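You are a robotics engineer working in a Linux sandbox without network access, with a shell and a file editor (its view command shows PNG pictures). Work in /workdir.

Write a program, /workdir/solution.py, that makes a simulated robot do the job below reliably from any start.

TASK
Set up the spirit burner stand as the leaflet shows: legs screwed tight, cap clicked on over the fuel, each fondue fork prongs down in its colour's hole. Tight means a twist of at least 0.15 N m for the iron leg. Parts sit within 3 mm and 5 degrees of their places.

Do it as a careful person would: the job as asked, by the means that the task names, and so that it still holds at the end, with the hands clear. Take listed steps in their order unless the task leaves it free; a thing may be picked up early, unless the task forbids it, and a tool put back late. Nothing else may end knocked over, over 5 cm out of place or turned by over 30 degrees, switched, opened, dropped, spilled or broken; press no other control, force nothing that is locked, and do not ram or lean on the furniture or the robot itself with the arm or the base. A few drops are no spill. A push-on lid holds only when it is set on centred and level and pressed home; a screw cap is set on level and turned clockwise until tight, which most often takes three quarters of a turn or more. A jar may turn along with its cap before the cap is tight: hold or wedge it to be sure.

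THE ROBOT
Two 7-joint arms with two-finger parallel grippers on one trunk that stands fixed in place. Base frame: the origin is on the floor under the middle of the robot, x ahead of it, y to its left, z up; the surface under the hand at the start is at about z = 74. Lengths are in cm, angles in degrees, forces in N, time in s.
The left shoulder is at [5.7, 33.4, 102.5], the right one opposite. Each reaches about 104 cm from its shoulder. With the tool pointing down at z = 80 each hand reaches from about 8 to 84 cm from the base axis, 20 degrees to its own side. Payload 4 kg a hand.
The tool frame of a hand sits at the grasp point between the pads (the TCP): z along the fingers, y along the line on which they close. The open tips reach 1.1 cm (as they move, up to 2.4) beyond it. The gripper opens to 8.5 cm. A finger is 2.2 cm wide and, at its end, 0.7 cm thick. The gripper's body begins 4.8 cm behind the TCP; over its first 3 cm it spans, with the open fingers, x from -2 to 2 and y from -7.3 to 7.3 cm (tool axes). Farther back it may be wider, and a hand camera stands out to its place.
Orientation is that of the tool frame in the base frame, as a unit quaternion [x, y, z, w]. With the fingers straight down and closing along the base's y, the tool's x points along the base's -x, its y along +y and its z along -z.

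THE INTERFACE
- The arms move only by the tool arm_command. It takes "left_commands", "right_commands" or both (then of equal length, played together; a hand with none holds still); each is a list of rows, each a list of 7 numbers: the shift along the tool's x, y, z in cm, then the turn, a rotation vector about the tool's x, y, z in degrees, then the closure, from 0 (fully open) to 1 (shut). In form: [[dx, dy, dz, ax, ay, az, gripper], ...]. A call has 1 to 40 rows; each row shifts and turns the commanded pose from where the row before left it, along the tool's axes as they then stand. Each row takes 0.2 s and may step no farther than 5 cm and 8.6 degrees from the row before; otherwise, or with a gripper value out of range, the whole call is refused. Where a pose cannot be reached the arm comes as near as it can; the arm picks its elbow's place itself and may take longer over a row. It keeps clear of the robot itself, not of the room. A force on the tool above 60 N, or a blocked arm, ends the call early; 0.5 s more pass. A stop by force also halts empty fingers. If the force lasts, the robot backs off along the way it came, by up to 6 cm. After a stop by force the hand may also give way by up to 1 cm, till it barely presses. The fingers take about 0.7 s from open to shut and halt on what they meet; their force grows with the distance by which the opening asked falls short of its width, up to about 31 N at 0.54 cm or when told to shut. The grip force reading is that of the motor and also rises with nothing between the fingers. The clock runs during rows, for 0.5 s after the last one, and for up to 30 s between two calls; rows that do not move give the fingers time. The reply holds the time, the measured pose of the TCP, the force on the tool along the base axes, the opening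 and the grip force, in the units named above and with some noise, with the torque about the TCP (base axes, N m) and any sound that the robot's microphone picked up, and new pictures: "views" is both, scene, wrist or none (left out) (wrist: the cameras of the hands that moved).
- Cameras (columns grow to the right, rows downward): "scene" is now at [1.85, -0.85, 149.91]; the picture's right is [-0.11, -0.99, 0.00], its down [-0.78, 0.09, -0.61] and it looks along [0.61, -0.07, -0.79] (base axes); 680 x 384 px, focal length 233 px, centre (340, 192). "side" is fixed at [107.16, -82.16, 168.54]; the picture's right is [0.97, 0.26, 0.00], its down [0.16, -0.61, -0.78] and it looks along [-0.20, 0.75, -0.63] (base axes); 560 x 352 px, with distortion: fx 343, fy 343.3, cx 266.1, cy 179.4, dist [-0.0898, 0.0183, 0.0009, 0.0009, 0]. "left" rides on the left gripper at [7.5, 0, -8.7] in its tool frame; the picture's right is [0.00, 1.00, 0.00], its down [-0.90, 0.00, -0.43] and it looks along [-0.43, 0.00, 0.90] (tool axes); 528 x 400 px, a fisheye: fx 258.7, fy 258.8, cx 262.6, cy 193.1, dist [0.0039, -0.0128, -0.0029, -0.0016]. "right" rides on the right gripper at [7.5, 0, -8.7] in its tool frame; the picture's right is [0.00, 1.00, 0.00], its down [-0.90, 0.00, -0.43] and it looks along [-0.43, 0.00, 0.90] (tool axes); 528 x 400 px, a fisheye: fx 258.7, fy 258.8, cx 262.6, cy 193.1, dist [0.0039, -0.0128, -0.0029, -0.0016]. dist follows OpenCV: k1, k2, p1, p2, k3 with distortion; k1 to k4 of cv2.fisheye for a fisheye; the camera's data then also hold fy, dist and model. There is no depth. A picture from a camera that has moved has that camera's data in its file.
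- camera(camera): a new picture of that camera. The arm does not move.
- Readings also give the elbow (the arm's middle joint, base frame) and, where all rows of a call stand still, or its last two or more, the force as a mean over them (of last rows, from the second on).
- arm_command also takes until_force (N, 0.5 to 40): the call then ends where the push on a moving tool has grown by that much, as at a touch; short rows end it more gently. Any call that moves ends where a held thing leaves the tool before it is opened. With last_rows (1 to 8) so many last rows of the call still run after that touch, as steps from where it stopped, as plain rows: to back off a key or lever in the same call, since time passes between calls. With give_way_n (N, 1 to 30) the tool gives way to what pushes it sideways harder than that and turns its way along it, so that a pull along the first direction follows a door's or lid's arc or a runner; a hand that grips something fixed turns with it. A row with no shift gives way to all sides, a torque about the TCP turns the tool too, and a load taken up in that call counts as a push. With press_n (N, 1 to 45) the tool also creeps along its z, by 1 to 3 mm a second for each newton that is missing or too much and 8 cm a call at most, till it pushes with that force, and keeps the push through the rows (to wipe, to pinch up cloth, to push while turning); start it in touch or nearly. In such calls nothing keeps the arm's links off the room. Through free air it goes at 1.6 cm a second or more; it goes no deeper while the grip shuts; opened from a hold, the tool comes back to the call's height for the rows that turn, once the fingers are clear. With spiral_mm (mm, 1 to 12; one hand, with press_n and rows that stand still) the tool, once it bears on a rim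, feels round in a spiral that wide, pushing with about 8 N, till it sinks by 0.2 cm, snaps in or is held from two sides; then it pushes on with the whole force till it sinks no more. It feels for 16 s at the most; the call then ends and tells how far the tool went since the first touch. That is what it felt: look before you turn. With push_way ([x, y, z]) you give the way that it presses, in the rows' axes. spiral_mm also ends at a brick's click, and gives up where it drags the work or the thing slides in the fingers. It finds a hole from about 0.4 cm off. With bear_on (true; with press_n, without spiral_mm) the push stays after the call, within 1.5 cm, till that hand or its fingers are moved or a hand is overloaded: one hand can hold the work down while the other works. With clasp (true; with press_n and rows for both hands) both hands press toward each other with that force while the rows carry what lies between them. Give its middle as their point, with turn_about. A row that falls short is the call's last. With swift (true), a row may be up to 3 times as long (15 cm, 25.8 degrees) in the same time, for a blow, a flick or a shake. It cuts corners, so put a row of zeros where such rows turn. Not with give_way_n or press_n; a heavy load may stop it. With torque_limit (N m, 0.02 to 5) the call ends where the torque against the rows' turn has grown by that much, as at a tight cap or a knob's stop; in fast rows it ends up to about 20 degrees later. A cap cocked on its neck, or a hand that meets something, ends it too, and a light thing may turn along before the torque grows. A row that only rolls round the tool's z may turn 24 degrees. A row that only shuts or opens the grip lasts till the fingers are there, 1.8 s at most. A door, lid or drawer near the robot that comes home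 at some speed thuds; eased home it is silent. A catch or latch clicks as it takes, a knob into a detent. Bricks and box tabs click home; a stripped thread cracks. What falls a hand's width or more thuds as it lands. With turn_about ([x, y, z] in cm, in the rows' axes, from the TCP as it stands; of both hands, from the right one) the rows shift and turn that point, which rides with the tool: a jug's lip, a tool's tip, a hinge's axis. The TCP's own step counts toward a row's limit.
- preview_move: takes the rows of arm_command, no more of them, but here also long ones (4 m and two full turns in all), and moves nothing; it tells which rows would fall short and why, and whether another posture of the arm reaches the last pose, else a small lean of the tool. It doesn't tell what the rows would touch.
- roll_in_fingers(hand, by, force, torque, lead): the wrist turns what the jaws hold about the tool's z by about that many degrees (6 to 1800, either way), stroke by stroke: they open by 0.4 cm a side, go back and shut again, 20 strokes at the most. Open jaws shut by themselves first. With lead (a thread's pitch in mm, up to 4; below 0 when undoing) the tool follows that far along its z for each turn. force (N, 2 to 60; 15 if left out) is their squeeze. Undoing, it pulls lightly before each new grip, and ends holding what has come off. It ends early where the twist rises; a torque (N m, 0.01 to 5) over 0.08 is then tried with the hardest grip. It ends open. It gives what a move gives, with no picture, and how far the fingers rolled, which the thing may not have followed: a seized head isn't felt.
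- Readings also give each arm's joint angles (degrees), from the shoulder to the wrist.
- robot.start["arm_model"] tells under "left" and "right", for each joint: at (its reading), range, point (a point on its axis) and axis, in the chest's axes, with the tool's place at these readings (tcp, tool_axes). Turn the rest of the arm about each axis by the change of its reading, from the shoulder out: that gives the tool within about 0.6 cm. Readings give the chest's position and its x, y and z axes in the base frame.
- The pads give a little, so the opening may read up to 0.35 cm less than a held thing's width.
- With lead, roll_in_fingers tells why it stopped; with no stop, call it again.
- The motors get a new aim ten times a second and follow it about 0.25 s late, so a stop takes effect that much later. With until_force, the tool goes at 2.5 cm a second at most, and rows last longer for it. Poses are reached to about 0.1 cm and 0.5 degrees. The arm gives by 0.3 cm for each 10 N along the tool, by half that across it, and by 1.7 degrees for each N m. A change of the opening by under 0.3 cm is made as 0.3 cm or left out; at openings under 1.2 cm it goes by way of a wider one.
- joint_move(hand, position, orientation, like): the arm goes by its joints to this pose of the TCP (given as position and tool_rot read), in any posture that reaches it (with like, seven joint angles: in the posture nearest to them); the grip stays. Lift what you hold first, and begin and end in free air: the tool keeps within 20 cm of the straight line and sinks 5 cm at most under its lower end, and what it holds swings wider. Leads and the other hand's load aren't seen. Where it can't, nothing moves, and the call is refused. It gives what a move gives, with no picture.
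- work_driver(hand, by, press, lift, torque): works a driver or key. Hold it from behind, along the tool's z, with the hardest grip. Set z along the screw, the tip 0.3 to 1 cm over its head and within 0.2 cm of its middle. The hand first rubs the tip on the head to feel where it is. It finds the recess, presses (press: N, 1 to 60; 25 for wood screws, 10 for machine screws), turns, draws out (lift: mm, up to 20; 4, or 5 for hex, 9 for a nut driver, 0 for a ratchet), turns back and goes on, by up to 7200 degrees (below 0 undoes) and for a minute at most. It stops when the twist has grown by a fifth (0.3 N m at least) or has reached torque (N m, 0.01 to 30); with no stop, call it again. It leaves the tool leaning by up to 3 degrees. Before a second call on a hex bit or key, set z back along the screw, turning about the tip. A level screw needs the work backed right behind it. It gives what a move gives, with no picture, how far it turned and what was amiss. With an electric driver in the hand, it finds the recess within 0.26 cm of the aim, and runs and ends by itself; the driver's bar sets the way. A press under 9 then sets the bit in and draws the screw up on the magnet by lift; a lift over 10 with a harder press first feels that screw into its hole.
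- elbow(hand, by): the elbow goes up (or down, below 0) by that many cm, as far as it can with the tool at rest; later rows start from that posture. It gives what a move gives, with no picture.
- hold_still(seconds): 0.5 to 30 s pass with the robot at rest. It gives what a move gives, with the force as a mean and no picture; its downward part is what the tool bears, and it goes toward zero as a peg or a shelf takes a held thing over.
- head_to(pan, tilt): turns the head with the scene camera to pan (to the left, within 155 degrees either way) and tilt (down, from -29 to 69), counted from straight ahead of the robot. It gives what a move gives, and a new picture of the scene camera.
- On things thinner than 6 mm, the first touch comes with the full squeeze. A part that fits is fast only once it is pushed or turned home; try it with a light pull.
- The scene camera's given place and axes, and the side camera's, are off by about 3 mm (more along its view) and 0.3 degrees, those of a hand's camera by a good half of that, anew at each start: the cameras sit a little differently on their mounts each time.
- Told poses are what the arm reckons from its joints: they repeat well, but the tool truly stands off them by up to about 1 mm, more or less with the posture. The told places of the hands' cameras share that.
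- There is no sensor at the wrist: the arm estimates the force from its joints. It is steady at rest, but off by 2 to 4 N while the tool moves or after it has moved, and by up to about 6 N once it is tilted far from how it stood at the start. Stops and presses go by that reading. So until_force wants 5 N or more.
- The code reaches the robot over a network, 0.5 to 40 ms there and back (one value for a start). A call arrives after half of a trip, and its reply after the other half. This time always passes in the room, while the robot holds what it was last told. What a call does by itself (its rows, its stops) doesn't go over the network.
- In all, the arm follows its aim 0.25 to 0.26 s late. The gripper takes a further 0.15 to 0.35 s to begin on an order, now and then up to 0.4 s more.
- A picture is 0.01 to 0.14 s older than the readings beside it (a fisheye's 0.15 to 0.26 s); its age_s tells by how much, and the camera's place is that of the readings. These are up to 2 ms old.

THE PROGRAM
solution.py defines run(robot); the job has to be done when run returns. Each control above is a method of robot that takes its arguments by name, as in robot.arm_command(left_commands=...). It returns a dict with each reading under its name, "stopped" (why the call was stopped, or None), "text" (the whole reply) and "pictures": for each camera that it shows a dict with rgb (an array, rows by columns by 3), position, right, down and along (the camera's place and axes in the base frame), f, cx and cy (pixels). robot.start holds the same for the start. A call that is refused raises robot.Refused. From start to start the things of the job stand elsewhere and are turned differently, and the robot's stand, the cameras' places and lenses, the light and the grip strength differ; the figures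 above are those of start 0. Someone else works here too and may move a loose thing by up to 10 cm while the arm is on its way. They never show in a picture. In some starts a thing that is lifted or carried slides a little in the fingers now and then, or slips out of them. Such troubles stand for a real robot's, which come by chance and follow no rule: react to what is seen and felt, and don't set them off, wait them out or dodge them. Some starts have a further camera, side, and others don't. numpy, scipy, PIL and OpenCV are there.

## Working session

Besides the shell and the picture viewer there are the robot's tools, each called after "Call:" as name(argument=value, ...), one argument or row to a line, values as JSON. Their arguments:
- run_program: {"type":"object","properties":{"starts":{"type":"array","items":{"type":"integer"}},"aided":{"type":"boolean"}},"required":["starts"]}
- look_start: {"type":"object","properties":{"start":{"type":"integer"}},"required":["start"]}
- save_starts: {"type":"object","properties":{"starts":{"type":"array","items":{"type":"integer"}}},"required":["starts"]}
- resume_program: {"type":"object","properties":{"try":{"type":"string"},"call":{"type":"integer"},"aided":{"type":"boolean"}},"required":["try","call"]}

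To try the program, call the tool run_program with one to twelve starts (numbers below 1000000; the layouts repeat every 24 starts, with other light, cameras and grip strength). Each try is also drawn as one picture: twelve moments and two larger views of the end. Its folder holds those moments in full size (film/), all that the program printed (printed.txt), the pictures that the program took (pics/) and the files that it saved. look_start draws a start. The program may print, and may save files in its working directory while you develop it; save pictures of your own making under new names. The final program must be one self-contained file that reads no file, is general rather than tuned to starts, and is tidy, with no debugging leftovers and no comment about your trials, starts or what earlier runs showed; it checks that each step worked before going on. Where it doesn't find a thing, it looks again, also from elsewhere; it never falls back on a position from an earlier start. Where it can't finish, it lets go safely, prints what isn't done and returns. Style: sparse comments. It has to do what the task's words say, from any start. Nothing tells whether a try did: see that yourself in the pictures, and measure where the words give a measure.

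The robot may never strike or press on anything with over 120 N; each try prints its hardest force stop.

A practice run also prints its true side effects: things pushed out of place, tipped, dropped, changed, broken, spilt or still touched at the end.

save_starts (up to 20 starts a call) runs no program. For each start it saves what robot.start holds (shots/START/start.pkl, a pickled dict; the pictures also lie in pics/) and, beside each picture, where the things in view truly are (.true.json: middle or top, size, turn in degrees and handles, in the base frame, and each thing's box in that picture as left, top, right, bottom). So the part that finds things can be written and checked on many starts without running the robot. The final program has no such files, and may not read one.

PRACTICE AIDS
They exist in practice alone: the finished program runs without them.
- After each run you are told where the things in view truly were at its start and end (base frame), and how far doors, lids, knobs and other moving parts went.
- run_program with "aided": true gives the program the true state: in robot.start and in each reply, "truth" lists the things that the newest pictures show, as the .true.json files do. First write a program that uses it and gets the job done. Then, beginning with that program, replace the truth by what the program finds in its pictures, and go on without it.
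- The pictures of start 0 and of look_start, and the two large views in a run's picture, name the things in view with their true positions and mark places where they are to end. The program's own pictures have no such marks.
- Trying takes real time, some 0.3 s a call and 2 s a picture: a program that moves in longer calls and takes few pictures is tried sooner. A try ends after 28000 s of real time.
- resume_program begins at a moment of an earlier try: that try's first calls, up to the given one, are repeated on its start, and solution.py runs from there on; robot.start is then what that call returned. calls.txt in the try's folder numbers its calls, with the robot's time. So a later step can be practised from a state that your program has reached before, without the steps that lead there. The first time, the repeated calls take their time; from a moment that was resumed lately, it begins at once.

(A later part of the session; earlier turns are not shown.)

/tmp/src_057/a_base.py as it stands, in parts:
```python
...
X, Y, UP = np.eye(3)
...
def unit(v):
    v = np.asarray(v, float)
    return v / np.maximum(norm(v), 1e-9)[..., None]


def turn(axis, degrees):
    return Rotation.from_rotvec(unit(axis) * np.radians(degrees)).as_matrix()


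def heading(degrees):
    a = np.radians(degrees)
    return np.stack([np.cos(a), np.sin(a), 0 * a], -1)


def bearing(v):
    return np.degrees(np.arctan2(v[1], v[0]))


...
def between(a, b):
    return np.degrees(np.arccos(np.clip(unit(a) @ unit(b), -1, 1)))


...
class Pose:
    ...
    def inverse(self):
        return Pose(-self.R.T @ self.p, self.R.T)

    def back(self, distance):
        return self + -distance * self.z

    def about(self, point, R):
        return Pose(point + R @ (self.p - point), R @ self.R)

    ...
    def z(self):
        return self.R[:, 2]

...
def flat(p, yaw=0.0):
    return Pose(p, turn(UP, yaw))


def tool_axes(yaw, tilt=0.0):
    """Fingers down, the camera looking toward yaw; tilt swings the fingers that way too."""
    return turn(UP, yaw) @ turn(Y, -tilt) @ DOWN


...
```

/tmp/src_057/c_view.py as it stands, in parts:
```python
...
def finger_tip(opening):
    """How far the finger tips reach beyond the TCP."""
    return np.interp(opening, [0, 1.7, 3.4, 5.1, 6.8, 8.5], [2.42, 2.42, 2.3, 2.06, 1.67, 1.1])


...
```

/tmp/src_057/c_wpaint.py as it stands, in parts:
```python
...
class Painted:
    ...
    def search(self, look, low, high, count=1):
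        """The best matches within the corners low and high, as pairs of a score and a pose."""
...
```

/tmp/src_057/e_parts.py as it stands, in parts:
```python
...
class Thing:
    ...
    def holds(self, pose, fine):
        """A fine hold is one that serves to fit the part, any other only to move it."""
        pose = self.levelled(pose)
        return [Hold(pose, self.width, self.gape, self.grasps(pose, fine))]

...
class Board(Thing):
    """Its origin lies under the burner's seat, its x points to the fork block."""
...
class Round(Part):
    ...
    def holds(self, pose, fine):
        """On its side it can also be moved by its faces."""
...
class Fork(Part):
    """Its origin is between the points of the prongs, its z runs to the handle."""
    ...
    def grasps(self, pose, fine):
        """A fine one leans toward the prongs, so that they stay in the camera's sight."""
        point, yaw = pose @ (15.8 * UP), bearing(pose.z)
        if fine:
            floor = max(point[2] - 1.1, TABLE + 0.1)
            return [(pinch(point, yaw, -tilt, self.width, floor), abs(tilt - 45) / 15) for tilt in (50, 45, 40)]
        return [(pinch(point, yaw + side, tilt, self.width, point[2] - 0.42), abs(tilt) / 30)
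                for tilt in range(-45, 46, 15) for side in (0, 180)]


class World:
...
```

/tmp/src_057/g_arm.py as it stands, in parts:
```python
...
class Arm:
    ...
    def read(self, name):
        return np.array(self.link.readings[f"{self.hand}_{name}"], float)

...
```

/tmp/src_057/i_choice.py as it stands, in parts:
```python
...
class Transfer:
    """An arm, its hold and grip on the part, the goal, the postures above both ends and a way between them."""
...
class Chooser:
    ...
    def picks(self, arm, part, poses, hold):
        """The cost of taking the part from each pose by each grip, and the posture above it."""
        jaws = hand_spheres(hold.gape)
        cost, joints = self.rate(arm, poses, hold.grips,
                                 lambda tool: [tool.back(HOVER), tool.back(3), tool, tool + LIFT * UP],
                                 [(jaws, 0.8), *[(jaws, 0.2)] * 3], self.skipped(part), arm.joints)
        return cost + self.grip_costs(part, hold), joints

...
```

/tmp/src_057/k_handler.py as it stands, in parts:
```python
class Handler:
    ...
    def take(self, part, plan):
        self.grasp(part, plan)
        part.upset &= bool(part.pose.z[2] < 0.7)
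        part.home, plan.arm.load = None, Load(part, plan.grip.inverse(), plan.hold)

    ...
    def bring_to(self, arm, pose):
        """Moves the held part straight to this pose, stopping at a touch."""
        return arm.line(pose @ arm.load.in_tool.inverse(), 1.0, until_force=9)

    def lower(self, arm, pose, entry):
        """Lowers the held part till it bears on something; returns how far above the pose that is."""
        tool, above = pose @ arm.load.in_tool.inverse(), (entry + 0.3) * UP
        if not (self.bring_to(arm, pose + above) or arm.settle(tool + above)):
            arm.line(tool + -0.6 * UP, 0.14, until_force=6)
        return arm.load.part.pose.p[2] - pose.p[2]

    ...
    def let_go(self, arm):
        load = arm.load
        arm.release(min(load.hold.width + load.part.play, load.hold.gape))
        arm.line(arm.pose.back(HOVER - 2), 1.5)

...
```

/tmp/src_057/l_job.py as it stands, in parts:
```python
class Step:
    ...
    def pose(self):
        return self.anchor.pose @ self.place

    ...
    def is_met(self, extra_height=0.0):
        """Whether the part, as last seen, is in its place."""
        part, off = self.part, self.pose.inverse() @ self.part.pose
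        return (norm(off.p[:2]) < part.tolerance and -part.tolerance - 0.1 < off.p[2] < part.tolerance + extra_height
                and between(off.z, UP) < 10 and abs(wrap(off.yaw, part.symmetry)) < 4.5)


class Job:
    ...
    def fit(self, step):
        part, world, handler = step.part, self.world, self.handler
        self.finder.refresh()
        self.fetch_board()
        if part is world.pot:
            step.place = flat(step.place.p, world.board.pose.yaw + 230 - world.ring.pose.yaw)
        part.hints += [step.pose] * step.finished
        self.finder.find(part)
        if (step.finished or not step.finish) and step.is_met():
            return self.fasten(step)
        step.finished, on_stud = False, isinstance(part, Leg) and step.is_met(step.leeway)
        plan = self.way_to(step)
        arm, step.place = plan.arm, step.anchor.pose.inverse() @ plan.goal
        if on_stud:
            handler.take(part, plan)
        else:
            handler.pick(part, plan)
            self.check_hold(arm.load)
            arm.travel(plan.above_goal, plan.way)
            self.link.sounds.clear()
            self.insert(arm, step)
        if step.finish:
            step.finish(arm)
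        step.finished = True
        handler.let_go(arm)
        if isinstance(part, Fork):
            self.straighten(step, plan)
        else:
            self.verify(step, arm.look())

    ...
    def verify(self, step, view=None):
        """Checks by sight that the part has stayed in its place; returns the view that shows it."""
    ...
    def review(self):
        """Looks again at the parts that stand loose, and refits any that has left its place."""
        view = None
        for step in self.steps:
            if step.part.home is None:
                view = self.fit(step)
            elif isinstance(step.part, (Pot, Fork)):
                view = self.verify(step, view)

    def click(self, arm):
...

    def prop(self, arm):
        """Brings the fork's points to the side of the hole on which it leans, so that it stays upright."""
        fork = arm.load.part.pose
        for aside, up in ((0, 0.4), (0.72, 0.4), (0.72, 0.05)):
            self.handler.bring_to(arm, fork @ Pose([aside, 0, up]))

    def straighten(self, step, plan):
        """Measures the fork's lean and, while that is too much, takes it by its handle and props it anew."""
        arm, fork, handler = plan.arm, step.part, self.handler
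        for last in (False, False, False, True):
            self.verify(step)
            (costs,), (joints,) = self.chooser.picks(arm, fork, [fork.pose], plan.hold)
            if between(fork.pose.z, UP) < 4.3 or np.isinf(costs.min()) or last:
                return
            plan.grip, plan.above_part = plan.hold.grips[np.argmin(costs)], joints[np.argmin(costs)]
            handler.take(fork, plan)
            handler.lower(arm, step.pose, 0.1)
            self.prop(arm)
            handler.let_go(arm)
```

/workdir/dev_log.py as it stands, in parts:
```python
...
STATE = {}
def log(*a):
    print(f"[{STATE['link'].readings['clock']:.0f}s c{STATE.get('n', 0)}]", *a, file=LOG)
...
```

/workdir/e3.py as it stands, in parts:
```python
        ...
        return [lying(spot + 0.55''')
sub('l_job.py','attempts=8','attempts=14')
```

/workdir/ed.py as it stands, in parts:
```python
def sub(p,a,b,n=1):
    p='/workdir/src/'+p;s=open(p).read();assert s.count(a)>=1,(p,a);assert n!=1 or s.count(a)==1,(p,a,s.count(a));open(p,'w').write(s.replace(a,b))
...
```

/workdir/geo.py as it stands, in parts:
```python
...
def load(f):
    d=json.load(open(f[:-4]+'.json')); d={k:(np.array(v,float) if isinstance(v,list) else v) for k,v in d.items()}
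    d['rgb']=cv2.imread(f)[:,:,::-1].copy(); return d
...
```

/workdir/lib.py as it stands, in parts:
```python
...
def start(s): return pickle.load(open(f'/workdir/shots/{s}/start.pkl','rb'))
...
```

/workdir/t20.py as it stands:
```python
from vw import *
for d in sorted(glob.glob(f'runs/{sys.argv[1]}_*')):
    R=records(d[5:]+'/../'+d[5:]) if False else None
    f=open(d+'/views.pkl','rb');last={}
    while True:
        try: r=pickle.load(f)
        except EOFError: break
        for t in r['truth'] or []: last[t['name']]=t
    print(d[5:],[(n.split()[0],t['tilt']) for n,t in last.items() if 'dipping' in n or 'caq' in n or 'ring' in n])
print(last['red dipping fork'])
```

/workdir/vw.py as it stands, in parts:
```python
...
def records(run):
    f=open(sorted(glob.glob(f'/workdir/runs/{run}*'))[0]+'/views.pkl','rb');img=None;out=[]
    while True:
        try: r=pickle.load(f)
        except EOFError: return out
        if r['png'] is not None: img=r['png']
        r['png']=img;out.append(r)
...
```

```bash
cd /workdir && for r in 053 054 056; do python t20.py $r | grep -E ", [5-9]\)" ; done
```

```text
053_start186 [('pot', 0), ('small', 0), ('red', 5), ('yellow', 2), ('green', 2), ('blue', 3)]
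054_start192 [('pot', 0), ('small', 0), ('red', 2), ('yellow', 7), ('green', 2), ('blue', 2)]
054_start195 [('pot', 0), ('small', 0), ('red', 3), ('yellow', 5), ('green', 4), ('blue', 3)]
056_start211 [('pot', 0), ('small', 0), ('red', 4), ('yellow', 5), ('green', 4), ('blue', 4)]
```

```bash
cd /workdir && cat > t101.py <<'E'
from vw import *
for run,c in (('054_start192','yellow'),('053_start186','red'),('054_start195','yellow'),('056_start211','yellow')):
    R=records(run);print(run)
    for r in R:
        if r['name']==c+' fork' and r['kind']=='locate' and Pose(*r['pose']).z[2]>.7:
            T=[t for t in r['truth'] if c+' dip' in t['name']]
            p=Pose(*r['pose']);eye=r['cam'][0]
            print('  ',r['n'],'score %.2f'%r['score'],'lean %.1f'%between(p.z,UP),'true',T[0]['tilt'] if T else None,'mid err',((p@(11*UP))-T[0]['centre']).round(2) if T else None,'eye',(eye-p@(11*UP)).round(0))
E
python t101.py; grep -n "yellow" runs/054_start192/log.txt | tail -22 | cut -c1-170
```

```text
054_start192
   746 score 0.92 lean 7.5 true 7 mid err [ 0.03 -0.02  0.09] eye [ 0. 16. 27.]
   859 score 0.94 lean 7.7 true 7 mid err [-0.02 -0.04  0.09] eye [ 2. 14. 30.]
053_start186
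   1237 score 0.76 lean 2.9 true 2 mid err [0.16 0.1  0.05] eye [ 0. 15. 27.]
   1446 score 0.94 lean 6.1 true 5 mid err [0.09 0.17 0.04] eye [  2. -15.  30.]
054_start195
   613 score 0.93 lean 3.9 true 4 mid err [0.05 0.17 0.04] eye [-8. 13. 27.]
   727 score 0.93 lean 4.7 true 5 mid err [0.09 0.08 0.02] eye [-15.   3.  29.]
056_start211
   722 score 0.86 lean 4.3 true 4 mid err [-0.03  0.11  0.03] eye [-7. 13. 28.]
   899 score 0.97 lean 4.6 true 5 mid err [-0.02 -0.03  0.03] eye [-15.  -7.  30.]
3:[22s c21] survey unsure: [('board', [66.0, 8.0]), ('burner cup', [77.0, -15.0]), ('fuel tin', [90.0, -22.0]), ('burner cap', [72.0, -34.0]), ('leg 1', [53.0, 5.0]), ('l
8:[51s c39]   locate yellow fork True 0.88/153 at [ 51.19 -16.89  76.1 ] by [-0.66 -0.   -0.  ] 0.4deg
269:[1333s c699] grasp yellow fork left cost 5.2 tilt 50 to [61.73 -0.46 76.05]
270:[1352s c706]   locate yellow fork True 0.99/153 at [ 51.42 -16.89  76.1 ] by [ 0.23 -0.01 -0.  ] 0.1deg
271:[1356s c709]   locate yellow fork True 0.94/129 at [ 51.3  -16.85  76.1 ] by [-0.12  0.05  0.  ] 0.1deg
272:[1358s c712]   locate yellow fork True 0.98/101 at [ 51.32 -16.85  76.1 ] by [ 0.01 -0.    0.  ] 0.1deg
274:[1365s c720]     fit yellow fork hand 0.92/59 [-0.06  0.   -0.  ] 0.0deg
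275:[1376s c727]     fit yellow fork hand 0.95/59 [-0.   -0.    0.03] 0.1deg
277:[1378s c730]     fit yellow fork hand 0.97/59 [-0.01  0.    0.01] 0.0deg
279:[1392s c737]   LOWERED yellow fork -0.05 off [ 0.1  -0.12] F [-1.7  1.5  8.5]
280:[1402s c746]   locate yellow fork True 0.92/145 at [61.07 -2.08 93.43] by [-0.75 -1.72 -0.12] 9.1deg
281:[1402s c746] DONE yellow fork [14.15 -1.81  2.08] -14.9 lean 7.5
318:[1582s c859]   locate yellow fork True 0.94/85 at [61.06 -2.15 93.43] by [-0.8  -1.76 -0.12] 8.1deg
319:[1582s c859] DONE yellow fork [14.08 -1.97  2.08] -14.9 lean 7.7
```

```bash
cd /workdir && sed -n 1,175p src/i_choice.py
```

```text
HOVER, LIFT = 8.0, 4.0
HANDY = vec(54, 0, TABLE)


def distinct(poses):
    """The different poses, and which of them each given one is."""
    keys = np.round([np.r_[pose.p * 5, pose.R.ravel() * 20] + 0.317 for pose in poses])
    _, first, which = np.unique(keys, axis=0, return_index=True, return_inverse=True)
    return [poses[i] for i in first], which.ravel()


def aimed_at(point, distance, yaw, tilt):
    """The tool pose whose camera sees the point from that far."""
    R = tool_axes(yaw, tilt)
    return Pose(point - R @ (MOUNT @ (distance * unit([0, -0.1, 1]))), R)


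class Transfer:
    """An arm, its hold and grip on the part, the goal, the postures above both ends and a way between them."""
    drop, way = 0.0, ()

    def __init__(self, cost, arm, hold, grip, goal, above_part, above_goal):
        self.cost, self.arm, self.hold, self.grip, self.goal = cost, arm, hold, grip, goal
        self.above_part, self.above_goal = above_part, above_goal

    @property
    def height(self):
        return max(self.arm.planner.pose(q).p[2] for q in self.way) - TABLE

    def distance(self, other):
        return joint_distance(self.above_part, other.above_part) + joint_distance(self.above_goal, other.above_goal)


class Goal:
    """Poses for a part, the height from which it is lowered there, and whether the hand twirls it."""

    def __init__(self, poses, rise=LIFT, twirl=False, costs=0.0):
        self.poses, self.rise, self.twirl, self.costs = poses, rise, twirl, np.reshape(costs, (-1, 1))


class Chooser:
    """Chooses arms, grips, viewpoints and free spots."""

    def __init__(self, world, arms):
        self.world, self.arms = world, arms

    def rate(self, arm, poses, grips, run, hands, skip, near):
        tools, which = distinct([pose @ grip for pose in poses for grip in grips])
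        others = arm.other.spheres(arm.other.planner.parked)
        cost, joints = arm.planner.postures([run(tool) for tool in tools], hands, others, near, skip)
        return cost[which].reshape(len(poses), -1), joints[which].reshape(len(poses), -1, 7)

    def skipped(self, part):
        if part is self.world.board:
            return [Board.plate, Board.seat]
        return [part, self.world.rest] if isinstance(part, Fork) else [part]

    def grip_costs(self, part, hold):
        """Grips like those that have failed cost more."""
        return hold.costs + [sum(norm(grip.twist_to(bad)) < 25 for bad in part.spoilt) ** 2 / 2 for grip in hold.grips]

    def picks(self, arm, part, poses, hold):
        """The cost of taking the part from each pose by each grip, and the posture above it."""
        jaws = hand_spheres(hold.gape)
        cost, joints = self.rate(arm, poses, hold.grips,
                                 lambda tool: [tool.back(HOVER), tool.back(3), tool, tool + LIFT * UP],
                                 [(jaws, 0.8), *[(jaws, 0.2)] * 3], self.skipped(part), arm.joints)
        return cost + self.grip_costs(part, hold), joints

    def puts(self, arm, part, goal, hold, grips, near):
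        """The cost of setting the part down in each pose by each grip, and the posture above it."""
        jaws = low = hand_spheres(min(hold.width + part.play, hold.gape))
        if goal.twirl:
            low = np.concatenate([np.c_[jaws[:, :3] @ turn(UP, a), jaws[:, 3]] for a in range(0, 360, 30)])
        cost, joints = self.rate(arm, goal.poses, grips,
                                 lambda tool: [tool + goal.rise * UP, tool, tool.back(HOVER - 2)],
                                 [(jaws, 0.6), (low, 0.15), (jaws, 0.3)], [part], near)
        return cost + goal.costs, joints

    def transfer(self, part, goal, fine):
        """The best way to take the part to the goal, or None."""
        plans = []
        for arm, hold in itertools.product(self.arms, part.holds(part.pose, fine)):
            (first,), (starts,) = self.picks(arm, part, [part.pose], hold)
            first = first + 0.7 * (not arm.other.is_parked)
            good = [i for i in np.argsort(first)[:max(24, 1500 // len(goal.poses))] if np.isfinite(first[i])]
            if not good:
                continue
            second, ends = self.puts(arm, part, goal, hold, [hold.grips[i] for i in good], starts[good[0]])
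            flips = starts[good, 5] * ends[..., 5] < 0
            total = first[good] + second + joint_distance(starts[good], ends) / 120 + 2 * flips
            plans += [Transfer(total[i, j], arm, hold, hold.grips[good[j]], goal.poses[i], starts[good[j]], ends[i, j])
                      for i, j in np.argwhere(np.isfinite(total))]
        for _ in range(4):
            if not plans:
                break
            plan = min(plans, key=lambda plan: plan.cost)
            arm = plan.arm
            lifted = arm.planner.like(part.pose @ plan.grip + LIFT * UP, plan.above_part)
            load, others = Load(part, plan.grip.inverse(), plan.hold), arm.other.spheres(arm.other.planner.parked)
            plan.way = Roadmap(arm.planner, lifted, plan.above_goal, plan.hold.width, load, others).route(arm.rng)
            if plan.way:
                return plan
            plans = [other for other in plans if other.arm is not arm or other.distance(plan) > 50]
        return None

    def onward(self, part, poses, goal):
        """The cost of going on from each pose to the goal; with no goal, that of a fine hold alone."""
        level = [lying(pose.p, bearing(pose.z)) if pose.z[2] < 0.7 else pose for pose in poses]
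        (hold,), totals = part.holds(level[0], True), []
        for arm in self.arms:
            ends = self.puts(arm, part, goal, hold, hold.grips, arm.planner.parked)[0].min(0) if goal else 0
            totals.append((self.picks(arm, part, level, hold)[0] + ends).min(1))
        return np.min(totals, 0)

    def spots(self, part, stances, keep_out=None):
        """Sets of free poses on the table, the handiest first."""
        world = self.world
        spots = lattice(np.arange(34, 78, 3.0), np.arange(-45, 46, 3.0), [TABLE])
        spots = spots[world.room(spots[:, None] + UP, 0.0, [part]) >= 4]
        rank = norm((spots - HANDY) * [1.5, 1, 1]) + 0.5 * norm(spots - part.centre)
        rank += sum(30 * (norm(spots - place) < 10) for place in world.cluttered)
        while len(spots) and np.isfinite(rank.min()):
            spot = spots[np.argmin(rank)]
            rank[np.argmin(rank)] = np.inf
            poses = stances(spot)
            points = np.array([pose @ part.skin for pose in poses])
            free = world.room(points, 0.0, [part]) > 2.5
            free &= world.on_table(points, 4)
            if world.rest.pose is not None:
                # Its place is known only roughly.
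                free &= Rest.solids[0].distance(world.rest.pose, points).min(-1) > 5
            if keep_out is not None:
                free &= keep_out(points) > 2.5
            if free.any():
                rank[norm(spots - spot) < 5] = np.inf
                yield [pose for pose, good in zip(poses, free) if good]

    def staging(self, part, stances, fine, goal=None, keep_out=None):
        """The best way to take the part to a free spot from which the goal is in reach, or None."""
        if not any(np.isfinite(self.picks(arm, part, [part.pose], hold)[0]).any()
                   for arm in self.arms for hold in part.holds(part.pose, fine)):
            return None
        found = []
        for poses in itertools.islice(self.spots(part, stances, keep_out), 30):
            costs = self.onward(part, poses, goal)
            good = np.flatnonzero(np.isfinite(costs))
            plan = self.transfer(part, Goal([poses[i] for i in good], costs=costs[good]), fine) if len(good) else None
            found += [plan] if plan else []
            if len(found) == 3:
                break
        return min(found, key=lambda plan: plan.cost + plan.height / 8, default=None)

    def way_down(self, arm):
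        """A way to lay the held part on a free spot, as low as the fingers allow, or None."""
        part, hold, grip = arm.load.part, arm.load.hold, arm.load.in_tool.inverse()
        spots = list(itertools.islice(self.spots(part, lambda spot: part.laid(spot) + part.stood(spot)), 15))
        for drop, poses in itertools.product((0, 0.6, 1.2), spots):
            costs, ends = self.puts(arm, part, Goal([pose + drop * UP for pose in poses]), hold, [grip], arm.joints)
            if np.isfinite(costs.min()):
                plan = Transfer(costs.min(), arm, hold, grip, poses[np.argmin(costs)], None, ends[np.argmin(costs), 0])
                plan.drop = drop
                return plan
        return None

    def stretch(self, board_pose):
        """How far an arm must stretch to turn a leg on the farthest stud."""
        wrists = board_pose @ Board.studs + 45 * UP
        return np.min([norm(wrists - arm.planner.chain.points[1]) for arm in self.arms], 0).max()

    def board_sweep(self, shift):
        """A measure of how near sets of points are to the board's way."""
        poses = [self.world.board.pose + part * shift for part in np.linspace(0, 1, 9)]
```

```bash
cd /workdir && sed -n '/^def pinch/,/^$/p;/^class Hold/,/^class [A-GI-Z]/p' src/e_parts.py src/f_plan.py | head -60; sed -n '/^class Part/,/^class [A-OQ-Z]/p' src/e_parts.py; grep -c "grasp .* fork" runs/05[346]_start*/log.txt | awk -F: '{s+=$2;n++} END {print s,n}'
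```

```text
def pinch(point, yaw, tilt, width, floor):
    """The tool pose whose fingers close over the point and reach down to the floor height."""
    lean = np.sin(np.radians(tilt))
    tips = at_height(point, floor + 1.1 * abs(lean)) + 0.9 * lean * heading(yaw)
    return Pose(tips, tool_axes(yaw, tilt)).back(finger_tip(width))

class Hold:
    """Grips, in a part's frame, on a place of this width; the fingers open to gape around it."""

    def __init__(self, pose, width, gape, grasps):
        self.width, self.gape = width, gape
        self.grips = [pose.inverse() @ tool for tool, _ in grasps]
        self.costs = np.array([cost for _, cost in grasps])


class Thing:
class Part(Thing):
    """A thing to be fitted. Steady and sliding say how far it may shift and turn between the fingers."""
    symmetry, play, tolerance = 0.1, 1.6, 0.4
    steady, sliding = vec(0.015, 0.05, 0.1, 0.2, 0.15, 0.2), vec(0.15, 0.1, 0.8, 0.5, 8, 0.5)

    def laid(self, spot):
        """The poses in which it may be put down at a spot on the table."""
        return self.stood(spot)

    def stood(self, spot):
        return [flat(spot, yaw) for yaw in range(0, 360, 30)]

    def dropped(self):
        self.sure = False

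    def trued(self, pose, view, pads):
        return pose

    def places(self, goal):
        return [goal @ flat([0, 0, 0], yaw) for yaw in range(0, 360, max(15, self.symmetry))]


class Round(Part):
233 36
```

```bash
cd /workdir && python - <<'E'
import glob,re,collections
n=0;seqs=[]
for f in sorted(glob.glob('runs/04[0-9]_start*/log.txt')+glob.glob('runs/05[0-6]_start*/log.txt')):
    d=collections.defaultdict(list)
    for l in open(f):
        m=re.search(r'DONE (\w+) fork .* lean ([\d.]+)',l)
        if m: d[m[1]].append(float(m[2]))
    for c,s in d.items():
        n+=1
        if max(s)>4.5 or len(s)>2: seqs.append((f[5:17],c,s))
print(n)
for s in seqs: print(*s)
E
sed -n '/^def hand_spheres/,/^class /p' src/f_plan.py | head -40; sed -n '/    def viewpoint/,$p' src/i_choice.py; sed -n '/^class Thing/,/^class [A-SU-Z]/p' src/e_parts.py | head -60
```

```text
287
040_start122 red [7.8, 4.4]
040_start126 red [7.3, 4.6]
040_start126 green [4.7, 3.3]
047_start144 red [8.1, 3.5]
047_start144 yellow [5.7, 3.1]
047_start144 green [5.5, 3.4]
047_start144 blue [7.5, 3.3]
047_start145 red [6.7, 4.5]
047_start146 red [5.2, 3.6]
047_start146 green [5.5, 3.5]
047_start147 red [5.7, 4.0]
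047_start147 yellow [6.1, 4.4]
047_start147 green [6.8, 4.6]
047_start147 blue [6.6, 3.3]
047_start148 red [5.7, 2.5]
047_start148 yellow [5.5, 3.6]
047_start148 green [5.8, 3.7]
047_start148 blue [8.5, 3.6]
047_start149 red [5.9, 3.3]
047_start149 yellow [4.3, 4.7]
047_start149 green [5.7, 1.5]
047_start149 blue [6.8, 2.7]
047_start150 red [7.0, 3.6]
047_start150 yellow [5.3, 3.4]
047_start151 red [4.8, 2.0]
047_start151 yellow [5.8, 4.4]
047_start151 green [5.1, 2.9]
047_start151 blue [5.2, 2.2]
047_start152 red [4.9, 2.7]
047_start152 yellow [4.8, 2.9]
047_start152 green [5.6, 3.0]
047_start152 blue [6.5, 3.1]
047_start153 red [5.6, 3.4]
047_start153 yellow [5.7, 3.9]
047_start153 green [6.7, 4.0]
047_start153 blue [4.8, 3.5]
047_start154 red [6.0, 5.0]
047_start154 yellow [6.7, 5.4]
047_start154 green [6.6, 3.0]
047_start154 blue [6.9, 4.9]
051_start156 red [6.4, 3.1]
051_start156 green [5.5, 3.1]
051_start156 blue [5.1, 4.8]
051_start157 red [6.4, 4.0]
051_start157 yellow [5.0, 3.0]
051_start157 green [5.7, 3.7]
051_start157 blue [3.8, 4.7]
051_start158 red [5.7, 4.3]
051_start158 yellow [5.8, 3.4]
051_start158 green [5.2, 4.6]
051_start158 blue [6.8, 4.8]
051_start159 red [7.0, 4.0]
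051_start159 yellow [5.5, 3.4]
051_start159 green [5.9, 2.7]
051_start159 blue [7.2, 3.1]
051_start160 red [5.6, 3.0]
051_start160 yellow [6.5, 4.0]
051_start160 green [5.9, 3.5]
051_start160 blue [6.8, 2.8]
051_start161 red [6.2, 2.7]
051_start161 green [7.8, 3.8]
051_start161 blue [6.9, 4.0]
051_start162 red [6.8, 5.3]
051_start162 yellow [5.9, 3.5]
051_start162 blue [7.2, 6.8]
051_start163 red [4.8, 2.7]
051_start163 green [6.7, 3.4]
051_start163 blue [7.5, 4.3]
051_start164 red [6.5, 3.9]
051_start164 yellow [4.5, 5.1]
051_start164 green [5.1, 4.1]
051_start164 blue [5.6, 4.7]
051_start165 red [4.9, 2.8]
051_start165 blue [5.4, 4.8]
051_start166 red [6.1, 3.2]
051_start166 yellow [4.9, 3.3]
051_start166 green [6.8, 4.7]
051_start166 blue [7.9, 3.5]
051_start167 red [5.9, 5.0]
051_start167 yellow [5.0, 5.0]
051_start167 green [5.7, 5.7]
051_start167 blue [7.6, 5.8]
052_start168 red [5.9, 4.1]
052_start168 yellow [4.7, 4.9]
052_start168 green [5.3, 3.1]
052_start168 blue [4.6, 3.7]
052_start170 yellow [5.6, 3.0]
052_start170 blue [5.4, 3.7]
052_start171 yellow [5.6, 5.3]
052_start171 green [4.1, 7.4]
052_start171 blue [5.2, 1.9]
052_start172 red [6.6, 1.9]
052_start172 yellow [5.2, 2.8]
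052_start172 green [5.4, 3.3]
052_start172 blue [5.7, 3.3]
052_start173 yellow [6.2, 3.7]
052_start173 blue [8.1, 6.5]
052_start175 red [5.4, 2.7]
052_start175 yellow [8.5, 6.5]
052_start175 green [6.2, 2.3]
052_start176 red [5.6, 3.5]
052_start176 yellow [5.9, 3.0]
052_start176 green [5.1, 3.7]
052_start176 blue [5.0, 3.0]
052_start177 yellow [5.5, 2.8]
052_start177 green [5.6, 2.7]
052_start177 blue [4.6, 2.2]
052_start178 yellow [5.0, 4.8]
052_start178 green [4.9, 1.8]
052_start178 blue [6.9, 4.3]
052_start179 red [7.6, 2.8]
052_start179 yellow [5.7, 3.2]
052_start179 green [2.0, 7.8]
052_start179 blue [5.8, 2.8]
053_start183 red [3.9, 5.6]
053_start186 red [2.9, 6.1]
053_start186 yellow [4.9, 4.6, 0.5, 2.9]
053_start188 yellow [2.9, 4.9]
054_start184 yellow [3.0, 6.3]
054_start186 yellow [6.2, 3.3, 2.9]
054_start192 yellow [7.5, 7.7]
054_start195 yellow [3.9, 4.7]
054_start196 blue [4.3, 4.7]
054_start197 green [3.3, 4.8]
054_start197 blue [4.4, 3.5, 3.9]
054_start199 red [6.8, 3.9, 3.6]
056_start201 red [5.3, 3.4, 2.4]
056_start205 red [3.7, 4.6]
056_start206 green [4.6, 3.7, 3.6]
056_start207 green [5.2, 3.1, 3.3]
056_start208 red [3.3, 4.9]
056_start208 green [3.3, 5.0]
056_start208 blue [3.3, 4.6]
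056_start210 green [4.3, 4.7]
056_start210 blue [4.7, 4.2, 4.2]
056_start211 yellow [4.3, 4.6]
056_start211 green [3.3, 4.6]
056_start211 blue [4.0, 4.8]
def hand_spheres(opening, load=None):
    """Rows of x, y, z and radius in the tool frame: both fingers, the palm and what is held."""
    half, tip = opening / 2, finger_tip(opening)
    finger = np.array([(x, half + 0.38, tip - z, 0.38) for x in (-0.85, 0, 0.85) for z in (0.28, 1.4, 2.7)]
                      + [(0, half + 0.8, tip - 1.7, 0.7), (0, half + 0.9, tip - 3.1, 0.8),
                         (-0.8, half + 1, tip - 4.8, 1.3), (0.8, half + 1, tip - 4.8, 1.3),
                         (0, half + 2, tip - 5.2, 1.5), (0, half / 2 + 3.3, -6.3, 2.1)])
    held = np.zeros((0, 4)) if load is None else np.c_[load.in_tool @ load.part.skin, 0 * load.part.skin[:, 0]]
    return np.concatenate([finger, finger * [1, -1, 1, 1], PALM, held])


def carried(spheres, p, R):
    return p[..., None, :] + spheres[:, :3] @ np.swapaxes(R, -1, -2)


class Load:
    def viewpoint(self, thing, used):
        """An arm and a posture for a close look at the thing, away from the eyes used before."""
        point = thing.pose @ thing.pivot
        tools = [aimed_at(point, 19 + 0.6 * thing.radius, yaw, tilt)
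                 for yaw in range(0, 360, 30) for tilt in (-25, -5, 15, 35)]
        eyes = np.array([tool @ MOUNT.p for tool in tools])
        skin = thing.pose @ thing.skin[::max(1, len(thing.skin) // 30)] + 0.3 * UP
        costs = np.array([abs(between(eye - point, UP) - thing.slant) / 20
                          + 5 * (1 - self.world.in_sight(skin, eye, [thing]).mean())
                          + sum(4 * np.exp(-norm(eye - other) / 8) for other in used) for eye in eyes])
        if thing is self.world.pot:
            # The fingers would hide its handle.
            costs += [2 * (between(tool.R[:, 0], thing.pose.R[:, 0]) > 100) for tool in tools]
        if isinstance(thing, Fork) and not thing.stands:
            # Across the picture it shows whichever way it points.
            costs += [2 * abs(tool.R[:, 0] @ thing.pose.z) for tool in tools]
        return self.best_posture(tools, costs)

    def best_posture(self, tools, costs):
        options, hands = [], [(hand_spheres(8.5), 2.5)]
        for arm in self.arms:
            (cost,), (joints,) = self.rate(arm, [HERE], tools, lambda tool: [tool], hands, (), arm.joints)
            cost = cost + costs + 0.7 * (not arm.other.is_parked)
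            options.append((cost.min(), arm, joints[np.argmin(cost)]))
        cost, arm, joints = min(options, key=lambda option: option[0])
        return (arm, joints) if np.isfinite(cost) else (None, None)
class Thing:
    """Something on the table. Its origin is the middle of its foot; symmetry is a turn that leaves it the same."""
    solids, looks, symmetry = (), (), 360
    pivot, slant, slack = vec(0, 0, 0), 8, vec(0.8, 0.8, 0, 0, 0, 6)

    def __init__(self, name):
        self.name, self.pose, self.home = name, None, None
        self.sure, self.upset = False, False
        self.hints, self.refuted, self.spoilt = [], [], []
        self.skin = np.concatenate([solid.skin() for solid in self.solids])
        self.middle = (self.skin.min(0) + self.skin.max(0)) / 2
        self.radius = norm(self.skin - self.middle).max()

    @property
    def centre(self):
        return self.pose @ self.middle

    def look_for(self, pose):
        return min(self.looks, key=lambda look: abs(look.stance.z[2] - pose.z[2]))

    def alike(self, a, b):
        """Whether two roughly found poses agree."""
        look = self.look_for(a)
        pivot, level = look.stance.inverse() @ look.pivot, look.stance.R[0]
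        turned = wrap(bearing(a.R @ level) - bearing(b.R @ level), look.period)
        return norm(a @ pivot - b @ pivot) < 3 and abs(turned) < 20 and abs(a.z[2] - b.z[2]) < 0.5

    def is_at(self, pose):
        return self.pose is not None and self.alike(pose, self.pose)

    def turned_right(self, pose, view):
        return pose

    def nearest(self, pose):
        """The same place, unrolled if it lies, else turned as near to the known pose as the symmetry allows."""
        if abs(pose.z[2]) < 0.7:
            return Pose(pose.p, turn(UP, bearing(pose.z)) @ turn(Y, between(pose.z, UP)))
        if self.pose.z[2] * np.sign(pose.z[2]) < 0.7:
            return pose
        return pose @ flat([0, 0, 0], self.symmetry * round((pose.inverse() @ self.pose).yaw / self.symmetry))

    def holds(self, pose, fine):
        """A fine hold is one that serves to fit the part, any other only to move it."""
        pose = self.levelled(pose)
        return [Hold(pose, self.width, self.gape, self.grasps(pose, fine))]

    def levelled(self, pose):
        return pose.about(pose @ self.pivot, align(pose.z, pose.z * (UP if abs(pose.z[2]) > 0.7 else [1, 1, 0])))


class Board(Thing):
```

```bash
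cd /workdir && python - <<'E'
from ed import *
sub('e_parts.py','''        point, yaw = pose @ (15.8 * UP), bearing(pose.z)
        if fine:
''','''        point, yaw = pose @ (15.8 * UP), bearing(pose.z)
        if pose.z[2] > 0.7:
            return [(Pose(point + rise * UP, tool_axes(pose.yaw + side, tilt)).back(finger_tip(self.width) - 0.7),
                     rise / 2 + 1.5 * (side % 180 > 0) + 2 * (tilt < 0))
                    for rise, tilt in ((0, 45), (0, 60), (3, 30), (3, 45), (3, -30), (3, -45))
                    for side in range(0, 360, 90)]
        if fine:
''')
sub('e_parts.py','''    @property
    def slant(self):
        return 35 if self.stands else 8
''','''    @property
    def lean(self):
        return between(self.pose.z, UP)

    @property
    def slant(self):
        return 35 if self.stands else 8
''')
sub('i_choice.py','''    def onward(self, part, poses, goal):
''','''    def regrip(self, part):
        """The best way to take hold of a part where it is, or None."""
        plans = []
        for arm, hold in itertools.product(self.arms, part.holds(part.pose, True)):
            (costs,), (joints,) = self.picks(arm, part, [part.pose], hold)
            plans += [Transfer(cost + 0.7 * (not arm.other.is_parked), arm, hold, grip, part.pose, above, above)
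                      for cost, grip, above in zip(costs, hold.grips, joints) if np.isfinite(cost)]
        return min(plans, key=lambda plan: plan.cost, default=None)

    def onward(self, part, poses, goal):
''')
sub('l_job.py','''            self.straighten(step, plan)
''','''            self.straighten(step)
''')
sub('l_job.py','''        """Looks again at the parts that stand loose, and refits any that has left its place."""
        view = None
        for step in self.steps:
            if step.part.home is None:
                view = self.fit(step)
            elif isinstance(step.part, (Pot, Fork)):
                view = self.verify(step, view)
''','''        """Looks at the parts that stand loose and rights them; twice, since righting one may disturb another."""
        view = None
        for step in self.steps * 2:
            if step.part.home is None:
                view = self.fit(step)
            elif isinstance(step.part, (Pot, Fork)):
                view = self.verify(step, view)
                if isinstance(step.part, Fork) and step.part.lean > 4.5:
                    view = self.straighten(step)
''')
s=open('src/l_job.py').read();i=s.index('    def prop(self, arm):')
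open('src/l_job.py','w').write(s[:i]+'''    def prop(self, arm):
        """Brings the fork's points to the side of the hole on which it leans, so that it stays upright."""
        fork, away = arm.load.part.pose, unit(arm.pose.z * [1, 1, 0])
        for aside, up in ((0, 0.4), (0.72, 0.4), (0.72, 0.05)):
            self.handler.bring_to(arm, fork + (aside * away + up * UP))

    def straighten(self, step):
        """Measures the fork's lean and, while that is too much, takes it by its handle and props it anew."""
        fork, handler = step.part, self.handler
        self.verify(step)
        for _ in range(3):
            plan = fork.lean > 4.3 and self.chooser.regrip(fork)
            if not plan:
                return
            handler.take(fork, plan)
            handler.lower(plan.arm, step.pose, 0.1)
            self.prop(plan.arm)
            handler.let_go(plan.arm)
            self.verify(step)
''')
E
cat dry.py | head -30; grep -n "def finger_tip" -A4 src/*.py
```

```text
# dry.py first last: plans whole jobs on disturbed layouts, with parts teleported
from t10 import *
class FakeRobot:
    class Refused(Exception): pass
    def __init__(s,st): s.start=st
def make(seed):
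    s=seed%24;rng=np.random.default_rng(seed);w0,_,_=world(s)
    job=Job(FakeRobot(start(s)));w=job.world;w.low,w.high=vec(24,-62),vec(104,66)
    for a in job.arms: job.link.readings[a.hand+'_joint angles']=a.planner.parked
    for t,u in zip(w.things,w0.things): t.pose,t.sure=u.pose,True
    for t in [*w.legs,w.cup,w.tin,w.cap,w.ring,w.pot]:
        old=t.pose;c=t.centre
        for _ in range(60):
            sh=(rng.random()<.35)*rng.uniform(2,8)*heading(rng.uniform(0,360))
            p=old.about(c,turn(UP,rng.uniform(0,360) if isinstance(t,(Leg,Ring)) else rng.normal(0,15)))+sh
            P=p@t.skin
            if w.room(P[None],0.,[t])[0]>1.5 and (p@t.middle)[0]<max(c[0],88) and (P[:,:2]>w.low+2).all() and (P[:,:2]<w.high).all(): t.pose=p;break
    trail=[]
    def move(part,plan): trail.append(f'{plan.arm.hand[0].upper()}:{part.name[-5:]}>');part.pose=plan.goal
    def drag(plan): trail.append('DRAG');w.put(w.board,plan.goal)
    job.handler.move,job.handler.drag=move,drag
    job.finder.find=lambda t:None
    return job,trail
def play(seed,upto=12):
    job,trail=make(seed);w=job.world;t0=time.process_time();bad=None
    for step in job.steps[:upto]:
        try:
            job.fetch_board()
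            if step.part is w.pot: step.place=flat(step.place.p,w.board.pose.yaw+230-w.ring.pose.yaw)
            plan=job.way_to(step)
src/c_view.py:5:def finger_tip(opening):
src/c_view.py-6-    """How far the finger tips reach beyond the TCP."""
src/c_view.py-7-    return np.interp(opening, [0, 1.7, 3.4, 5.1, 6.8, 8.5], [2.42, 2.42, 2.3, 2.06, 1.67, 1.1])
src/c_view.py-8-
src/c_view.py-9-
```

```bash
cd /workdir && cat > t102.py <<'E'
from vw import *
class FakeRobot:
    class Refused(Exception): pass
    def __init__(s,st): s.start=st
import collections
stat=collections.Counter();rng=np.random.default_rng(0);t0=time.process_time()
for d in sorted(glob.glob('runs/05[46]_start*')):
    r=records(d[5:])[-1]
    job=Job(FakeRobot(start(int(d.split('start')[1])%24)));w=job.world
    for a in job.arms: job.link.readings[a.hand+'_joint angles']=a.planner.parked
    for t in w.things:
        if t.name in r['world']: t.pose=Pose(*r['world'][t.name]);t.sure=True
    for f in w.forks:
        keep=f.pose;rim=w.board.pose@Board.holes[f.colour]
        for k in range(3):
            way=heading(rng.uniform(0,360))
            f.pose=flat(rim-5*UP,keep.yaw+rng.normal(0,5)).about(rim,turn(np.cross(UP,way),7.5))+0.3*way
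            p=job.chooser.regrip(f)
            if not p: stat['none']+=1;print(d[5:],f.colour,'none')
            else: stat[round(p.hold.costs[[g is p.grip for g in p.hold.grips].index(True)],1)]+=1
        f.pose=keep
print(stat,time.process_time()-t0)
E
python t102.py
```

```text
054_start184 red none
054_start186 red none
054_start186 yellow none
054_start186 yellow none
054_start186 green none
054_start190 red none
054_start190 red none
054_start190 yellow none
054_start190 green none
054_start190 green none
054_start191 green none
054_start192 red none
054_start192 yellow none
054_start193 yellow none
054_start193 green none
054_start194 red none
054_start194 red none
054_start194 yellow none
054_start194 green none
054_start194 green none
054_start195 yellow none
054_start195 yellow none
054_start195 green none
054_start195 green none
054_start196 red none
054_start196 red none
054_start196 red none
054_start196 yellow none
054_start196 yellow none
054_start196 green none
054_start197 yellow none
054_start197 green none
054_start197 green none
054_start198 red none
054_start198 yellow none
054_start198 green none
054_start198 green none
054_start199 yellow none
054_start199 yellow none
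054_start199 green none
054_start199 green none
054_start199 blue none
056_start200 yellow none
056_start200 yellow none
056_start201 yellow none
056_start201 green none
056_start203 green none
056_start204 yellow none
056_start204 yellow none
056_start204 yellow none
056_start204 green none
056_start205 red none
056_start205 yellow none
056_start205 yellow none
056_start205 yellow none
056_start205 green none
056_start206 blue none
056_start207 yellow none
056_start207 green none
056_start207 green none
056_start208 green none
056_start209 red none
056_start209 yellow none
056_start209 yellow none
056_start210 yellow none
056_start210 green none
056_start211 red none
056_start211 green none
Counter({np.float64(0.0): 113, np.float64(1.5): 81, 'none': 68, np.float64(3.0): 26}) 8.920413602
```

```bash
cd /workdir && python - <<'E'
from ed import *
sub('e_parts.py','''                     rise / 2 + 1.5 * (side % 180 > 0) + 2 * (tilt < 0))
                    for rise, tilt in ((0, 45), (0, 60), (3, 30), (3, 45), (3, -30), (3, -45))
                    for side in range(0, 360, 90)]
''','''                     rise / 4 + 1.5 * (side % 180 > 0))
                    for rise, tilt in ((0, 45), (4.4, 45), (4.4, 25), (4.4, 0), (4.4, -25), (4.4, -45))
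                    for side in range(0, 360, 90)]
''')
sub('l_job.py','''        fork, away = arm.load.part.pose, unit(arm.pose.z * [1, 1, 0])
        for aside, up in ((0, 0.4), (0.72, 0.4), (0.72, 0.05)):
            self.handler.bring_to(arm, fork + (aside * away + up * UP))
''','''        fork, pads = arm.load.part.pose, arm.load.in_tool.inverse() @ (1.7 * UP)
        aside = 0.046 * pads[2] * unit(np.cross(arm.pose.R[:, 1], UP))
        for shift in (0.4 * UP, aside + 0.4 * UP, aside + 0.05 * UP):
            self.handler.bring_to(arm, fork + shift)
''')
E
python t102.py | tail -12
```

```text
054_start199 yellow none
054_start199 green none
054_start199 green none
054_start199 blue none
056_start201 yellow none
056_start201 green none
056_start202 yellow none
056_start207 green none
056_start207 green none
056_start208 green none
056_start210 green none
Counter({np.float64(1.1): 106, np.float64(0.0): 101, np.float64(2.6): 42, 'none': 25, np.float64(1.5): 14}) 10.022785305000001
```

```bash
cd /workdir && sed -i "s|print(d\[5:\],f.colour,'none')|print(d[5:],f.colour,'none, gap to neighbour %.1f'%min(norm(f.pose@(21*UP)-g.pose@(21*UP))-1.1 for g in w.forks if g is not f))|" t102.py && python t102.py | awk '{printf "%s ", $NF}'
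```

```text
1.3 0.1 -0.0 0.0 0.4 1.4 0.7 1.3 1.6 1.1 1.0 1.7 1.0 0.9 1.4 1.4 2.7 1.7 1.0 1.3 1.6 0.7 0.0 0.2 0.1 9.889417845 
```

```bash
cd /workdir && grep -n "^class" src/e_parts.py | tr '\n' ' ' && python - <<'E'
from ed import *
sub('l_job.py','''        if (step.finished or not step.finish) and step.is_met():
''','''        if (step.finished or not isinstance(part, (Cap, Leg))) and step.is_met():
''')
E
cat > x_regrip.py <<'E'


_review, _grasps = Job.review, Fork.grasps
def review(self):
    if not STATE.get("forced"):
        STATE["forced"] = True
        rng = np.random.default_rng(int(self.link.readings["clock"]))
        Fork.grasps = lambda s, pose, fine: [(g, rng.uniform(0, 8)) if pose.z[2] > 0.7 else (g, c) for g, c in _grasps(s, pose, fine)]
        try:
            for step in self.steps[8:]:
                fork = step.part
                self.verify(step)
                was, plan = fork.lean, self.chooser.regrip(fork)
                if not plan: log("FORCED none", fork.name); continue
                k = [g is plan.grip for g in plan.hold.grips].index(True)
                self.handler.take(fork, plan); self.handler.lower(plan.arm, step.pose, 0.1); self.prop(plan.arm); self.handler.let_go(plan.arm)
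                self.verify(step)
                log(f"FORCED {fork.name} kind {k // 4} side {k % 4 * 90} was {was:.1f} now {fork.lean:.1f} true", [t["tilt"] for t in STATE["truth"] if fork.colour + " dip" in t["name"]])
        finally:
            Fork.grasps = _grasps
    _review(self)
Job.review = review
E
./mk.sh && cat x_regrip.py >> solution.py && awk 'length>120' src/*.py | wc -l; rm -rf runs/00* runs/01* runs/02* runs/03*
```

```text
24:class Hold: 33:class Thing: 83:class Board(Thing): 115:class Leaflet(Thing): 136:class Rest(Thing): 144:class Part(Thing): 166:class Round(Part): 235:class Cup(Round): 249:class Tin(Round): 263:class Cap(Round): 275:class Ring(Part): 317:class Pot(Part): 363:class Leg(Part): 410:class Fork(Part): 541:class World: 0
```

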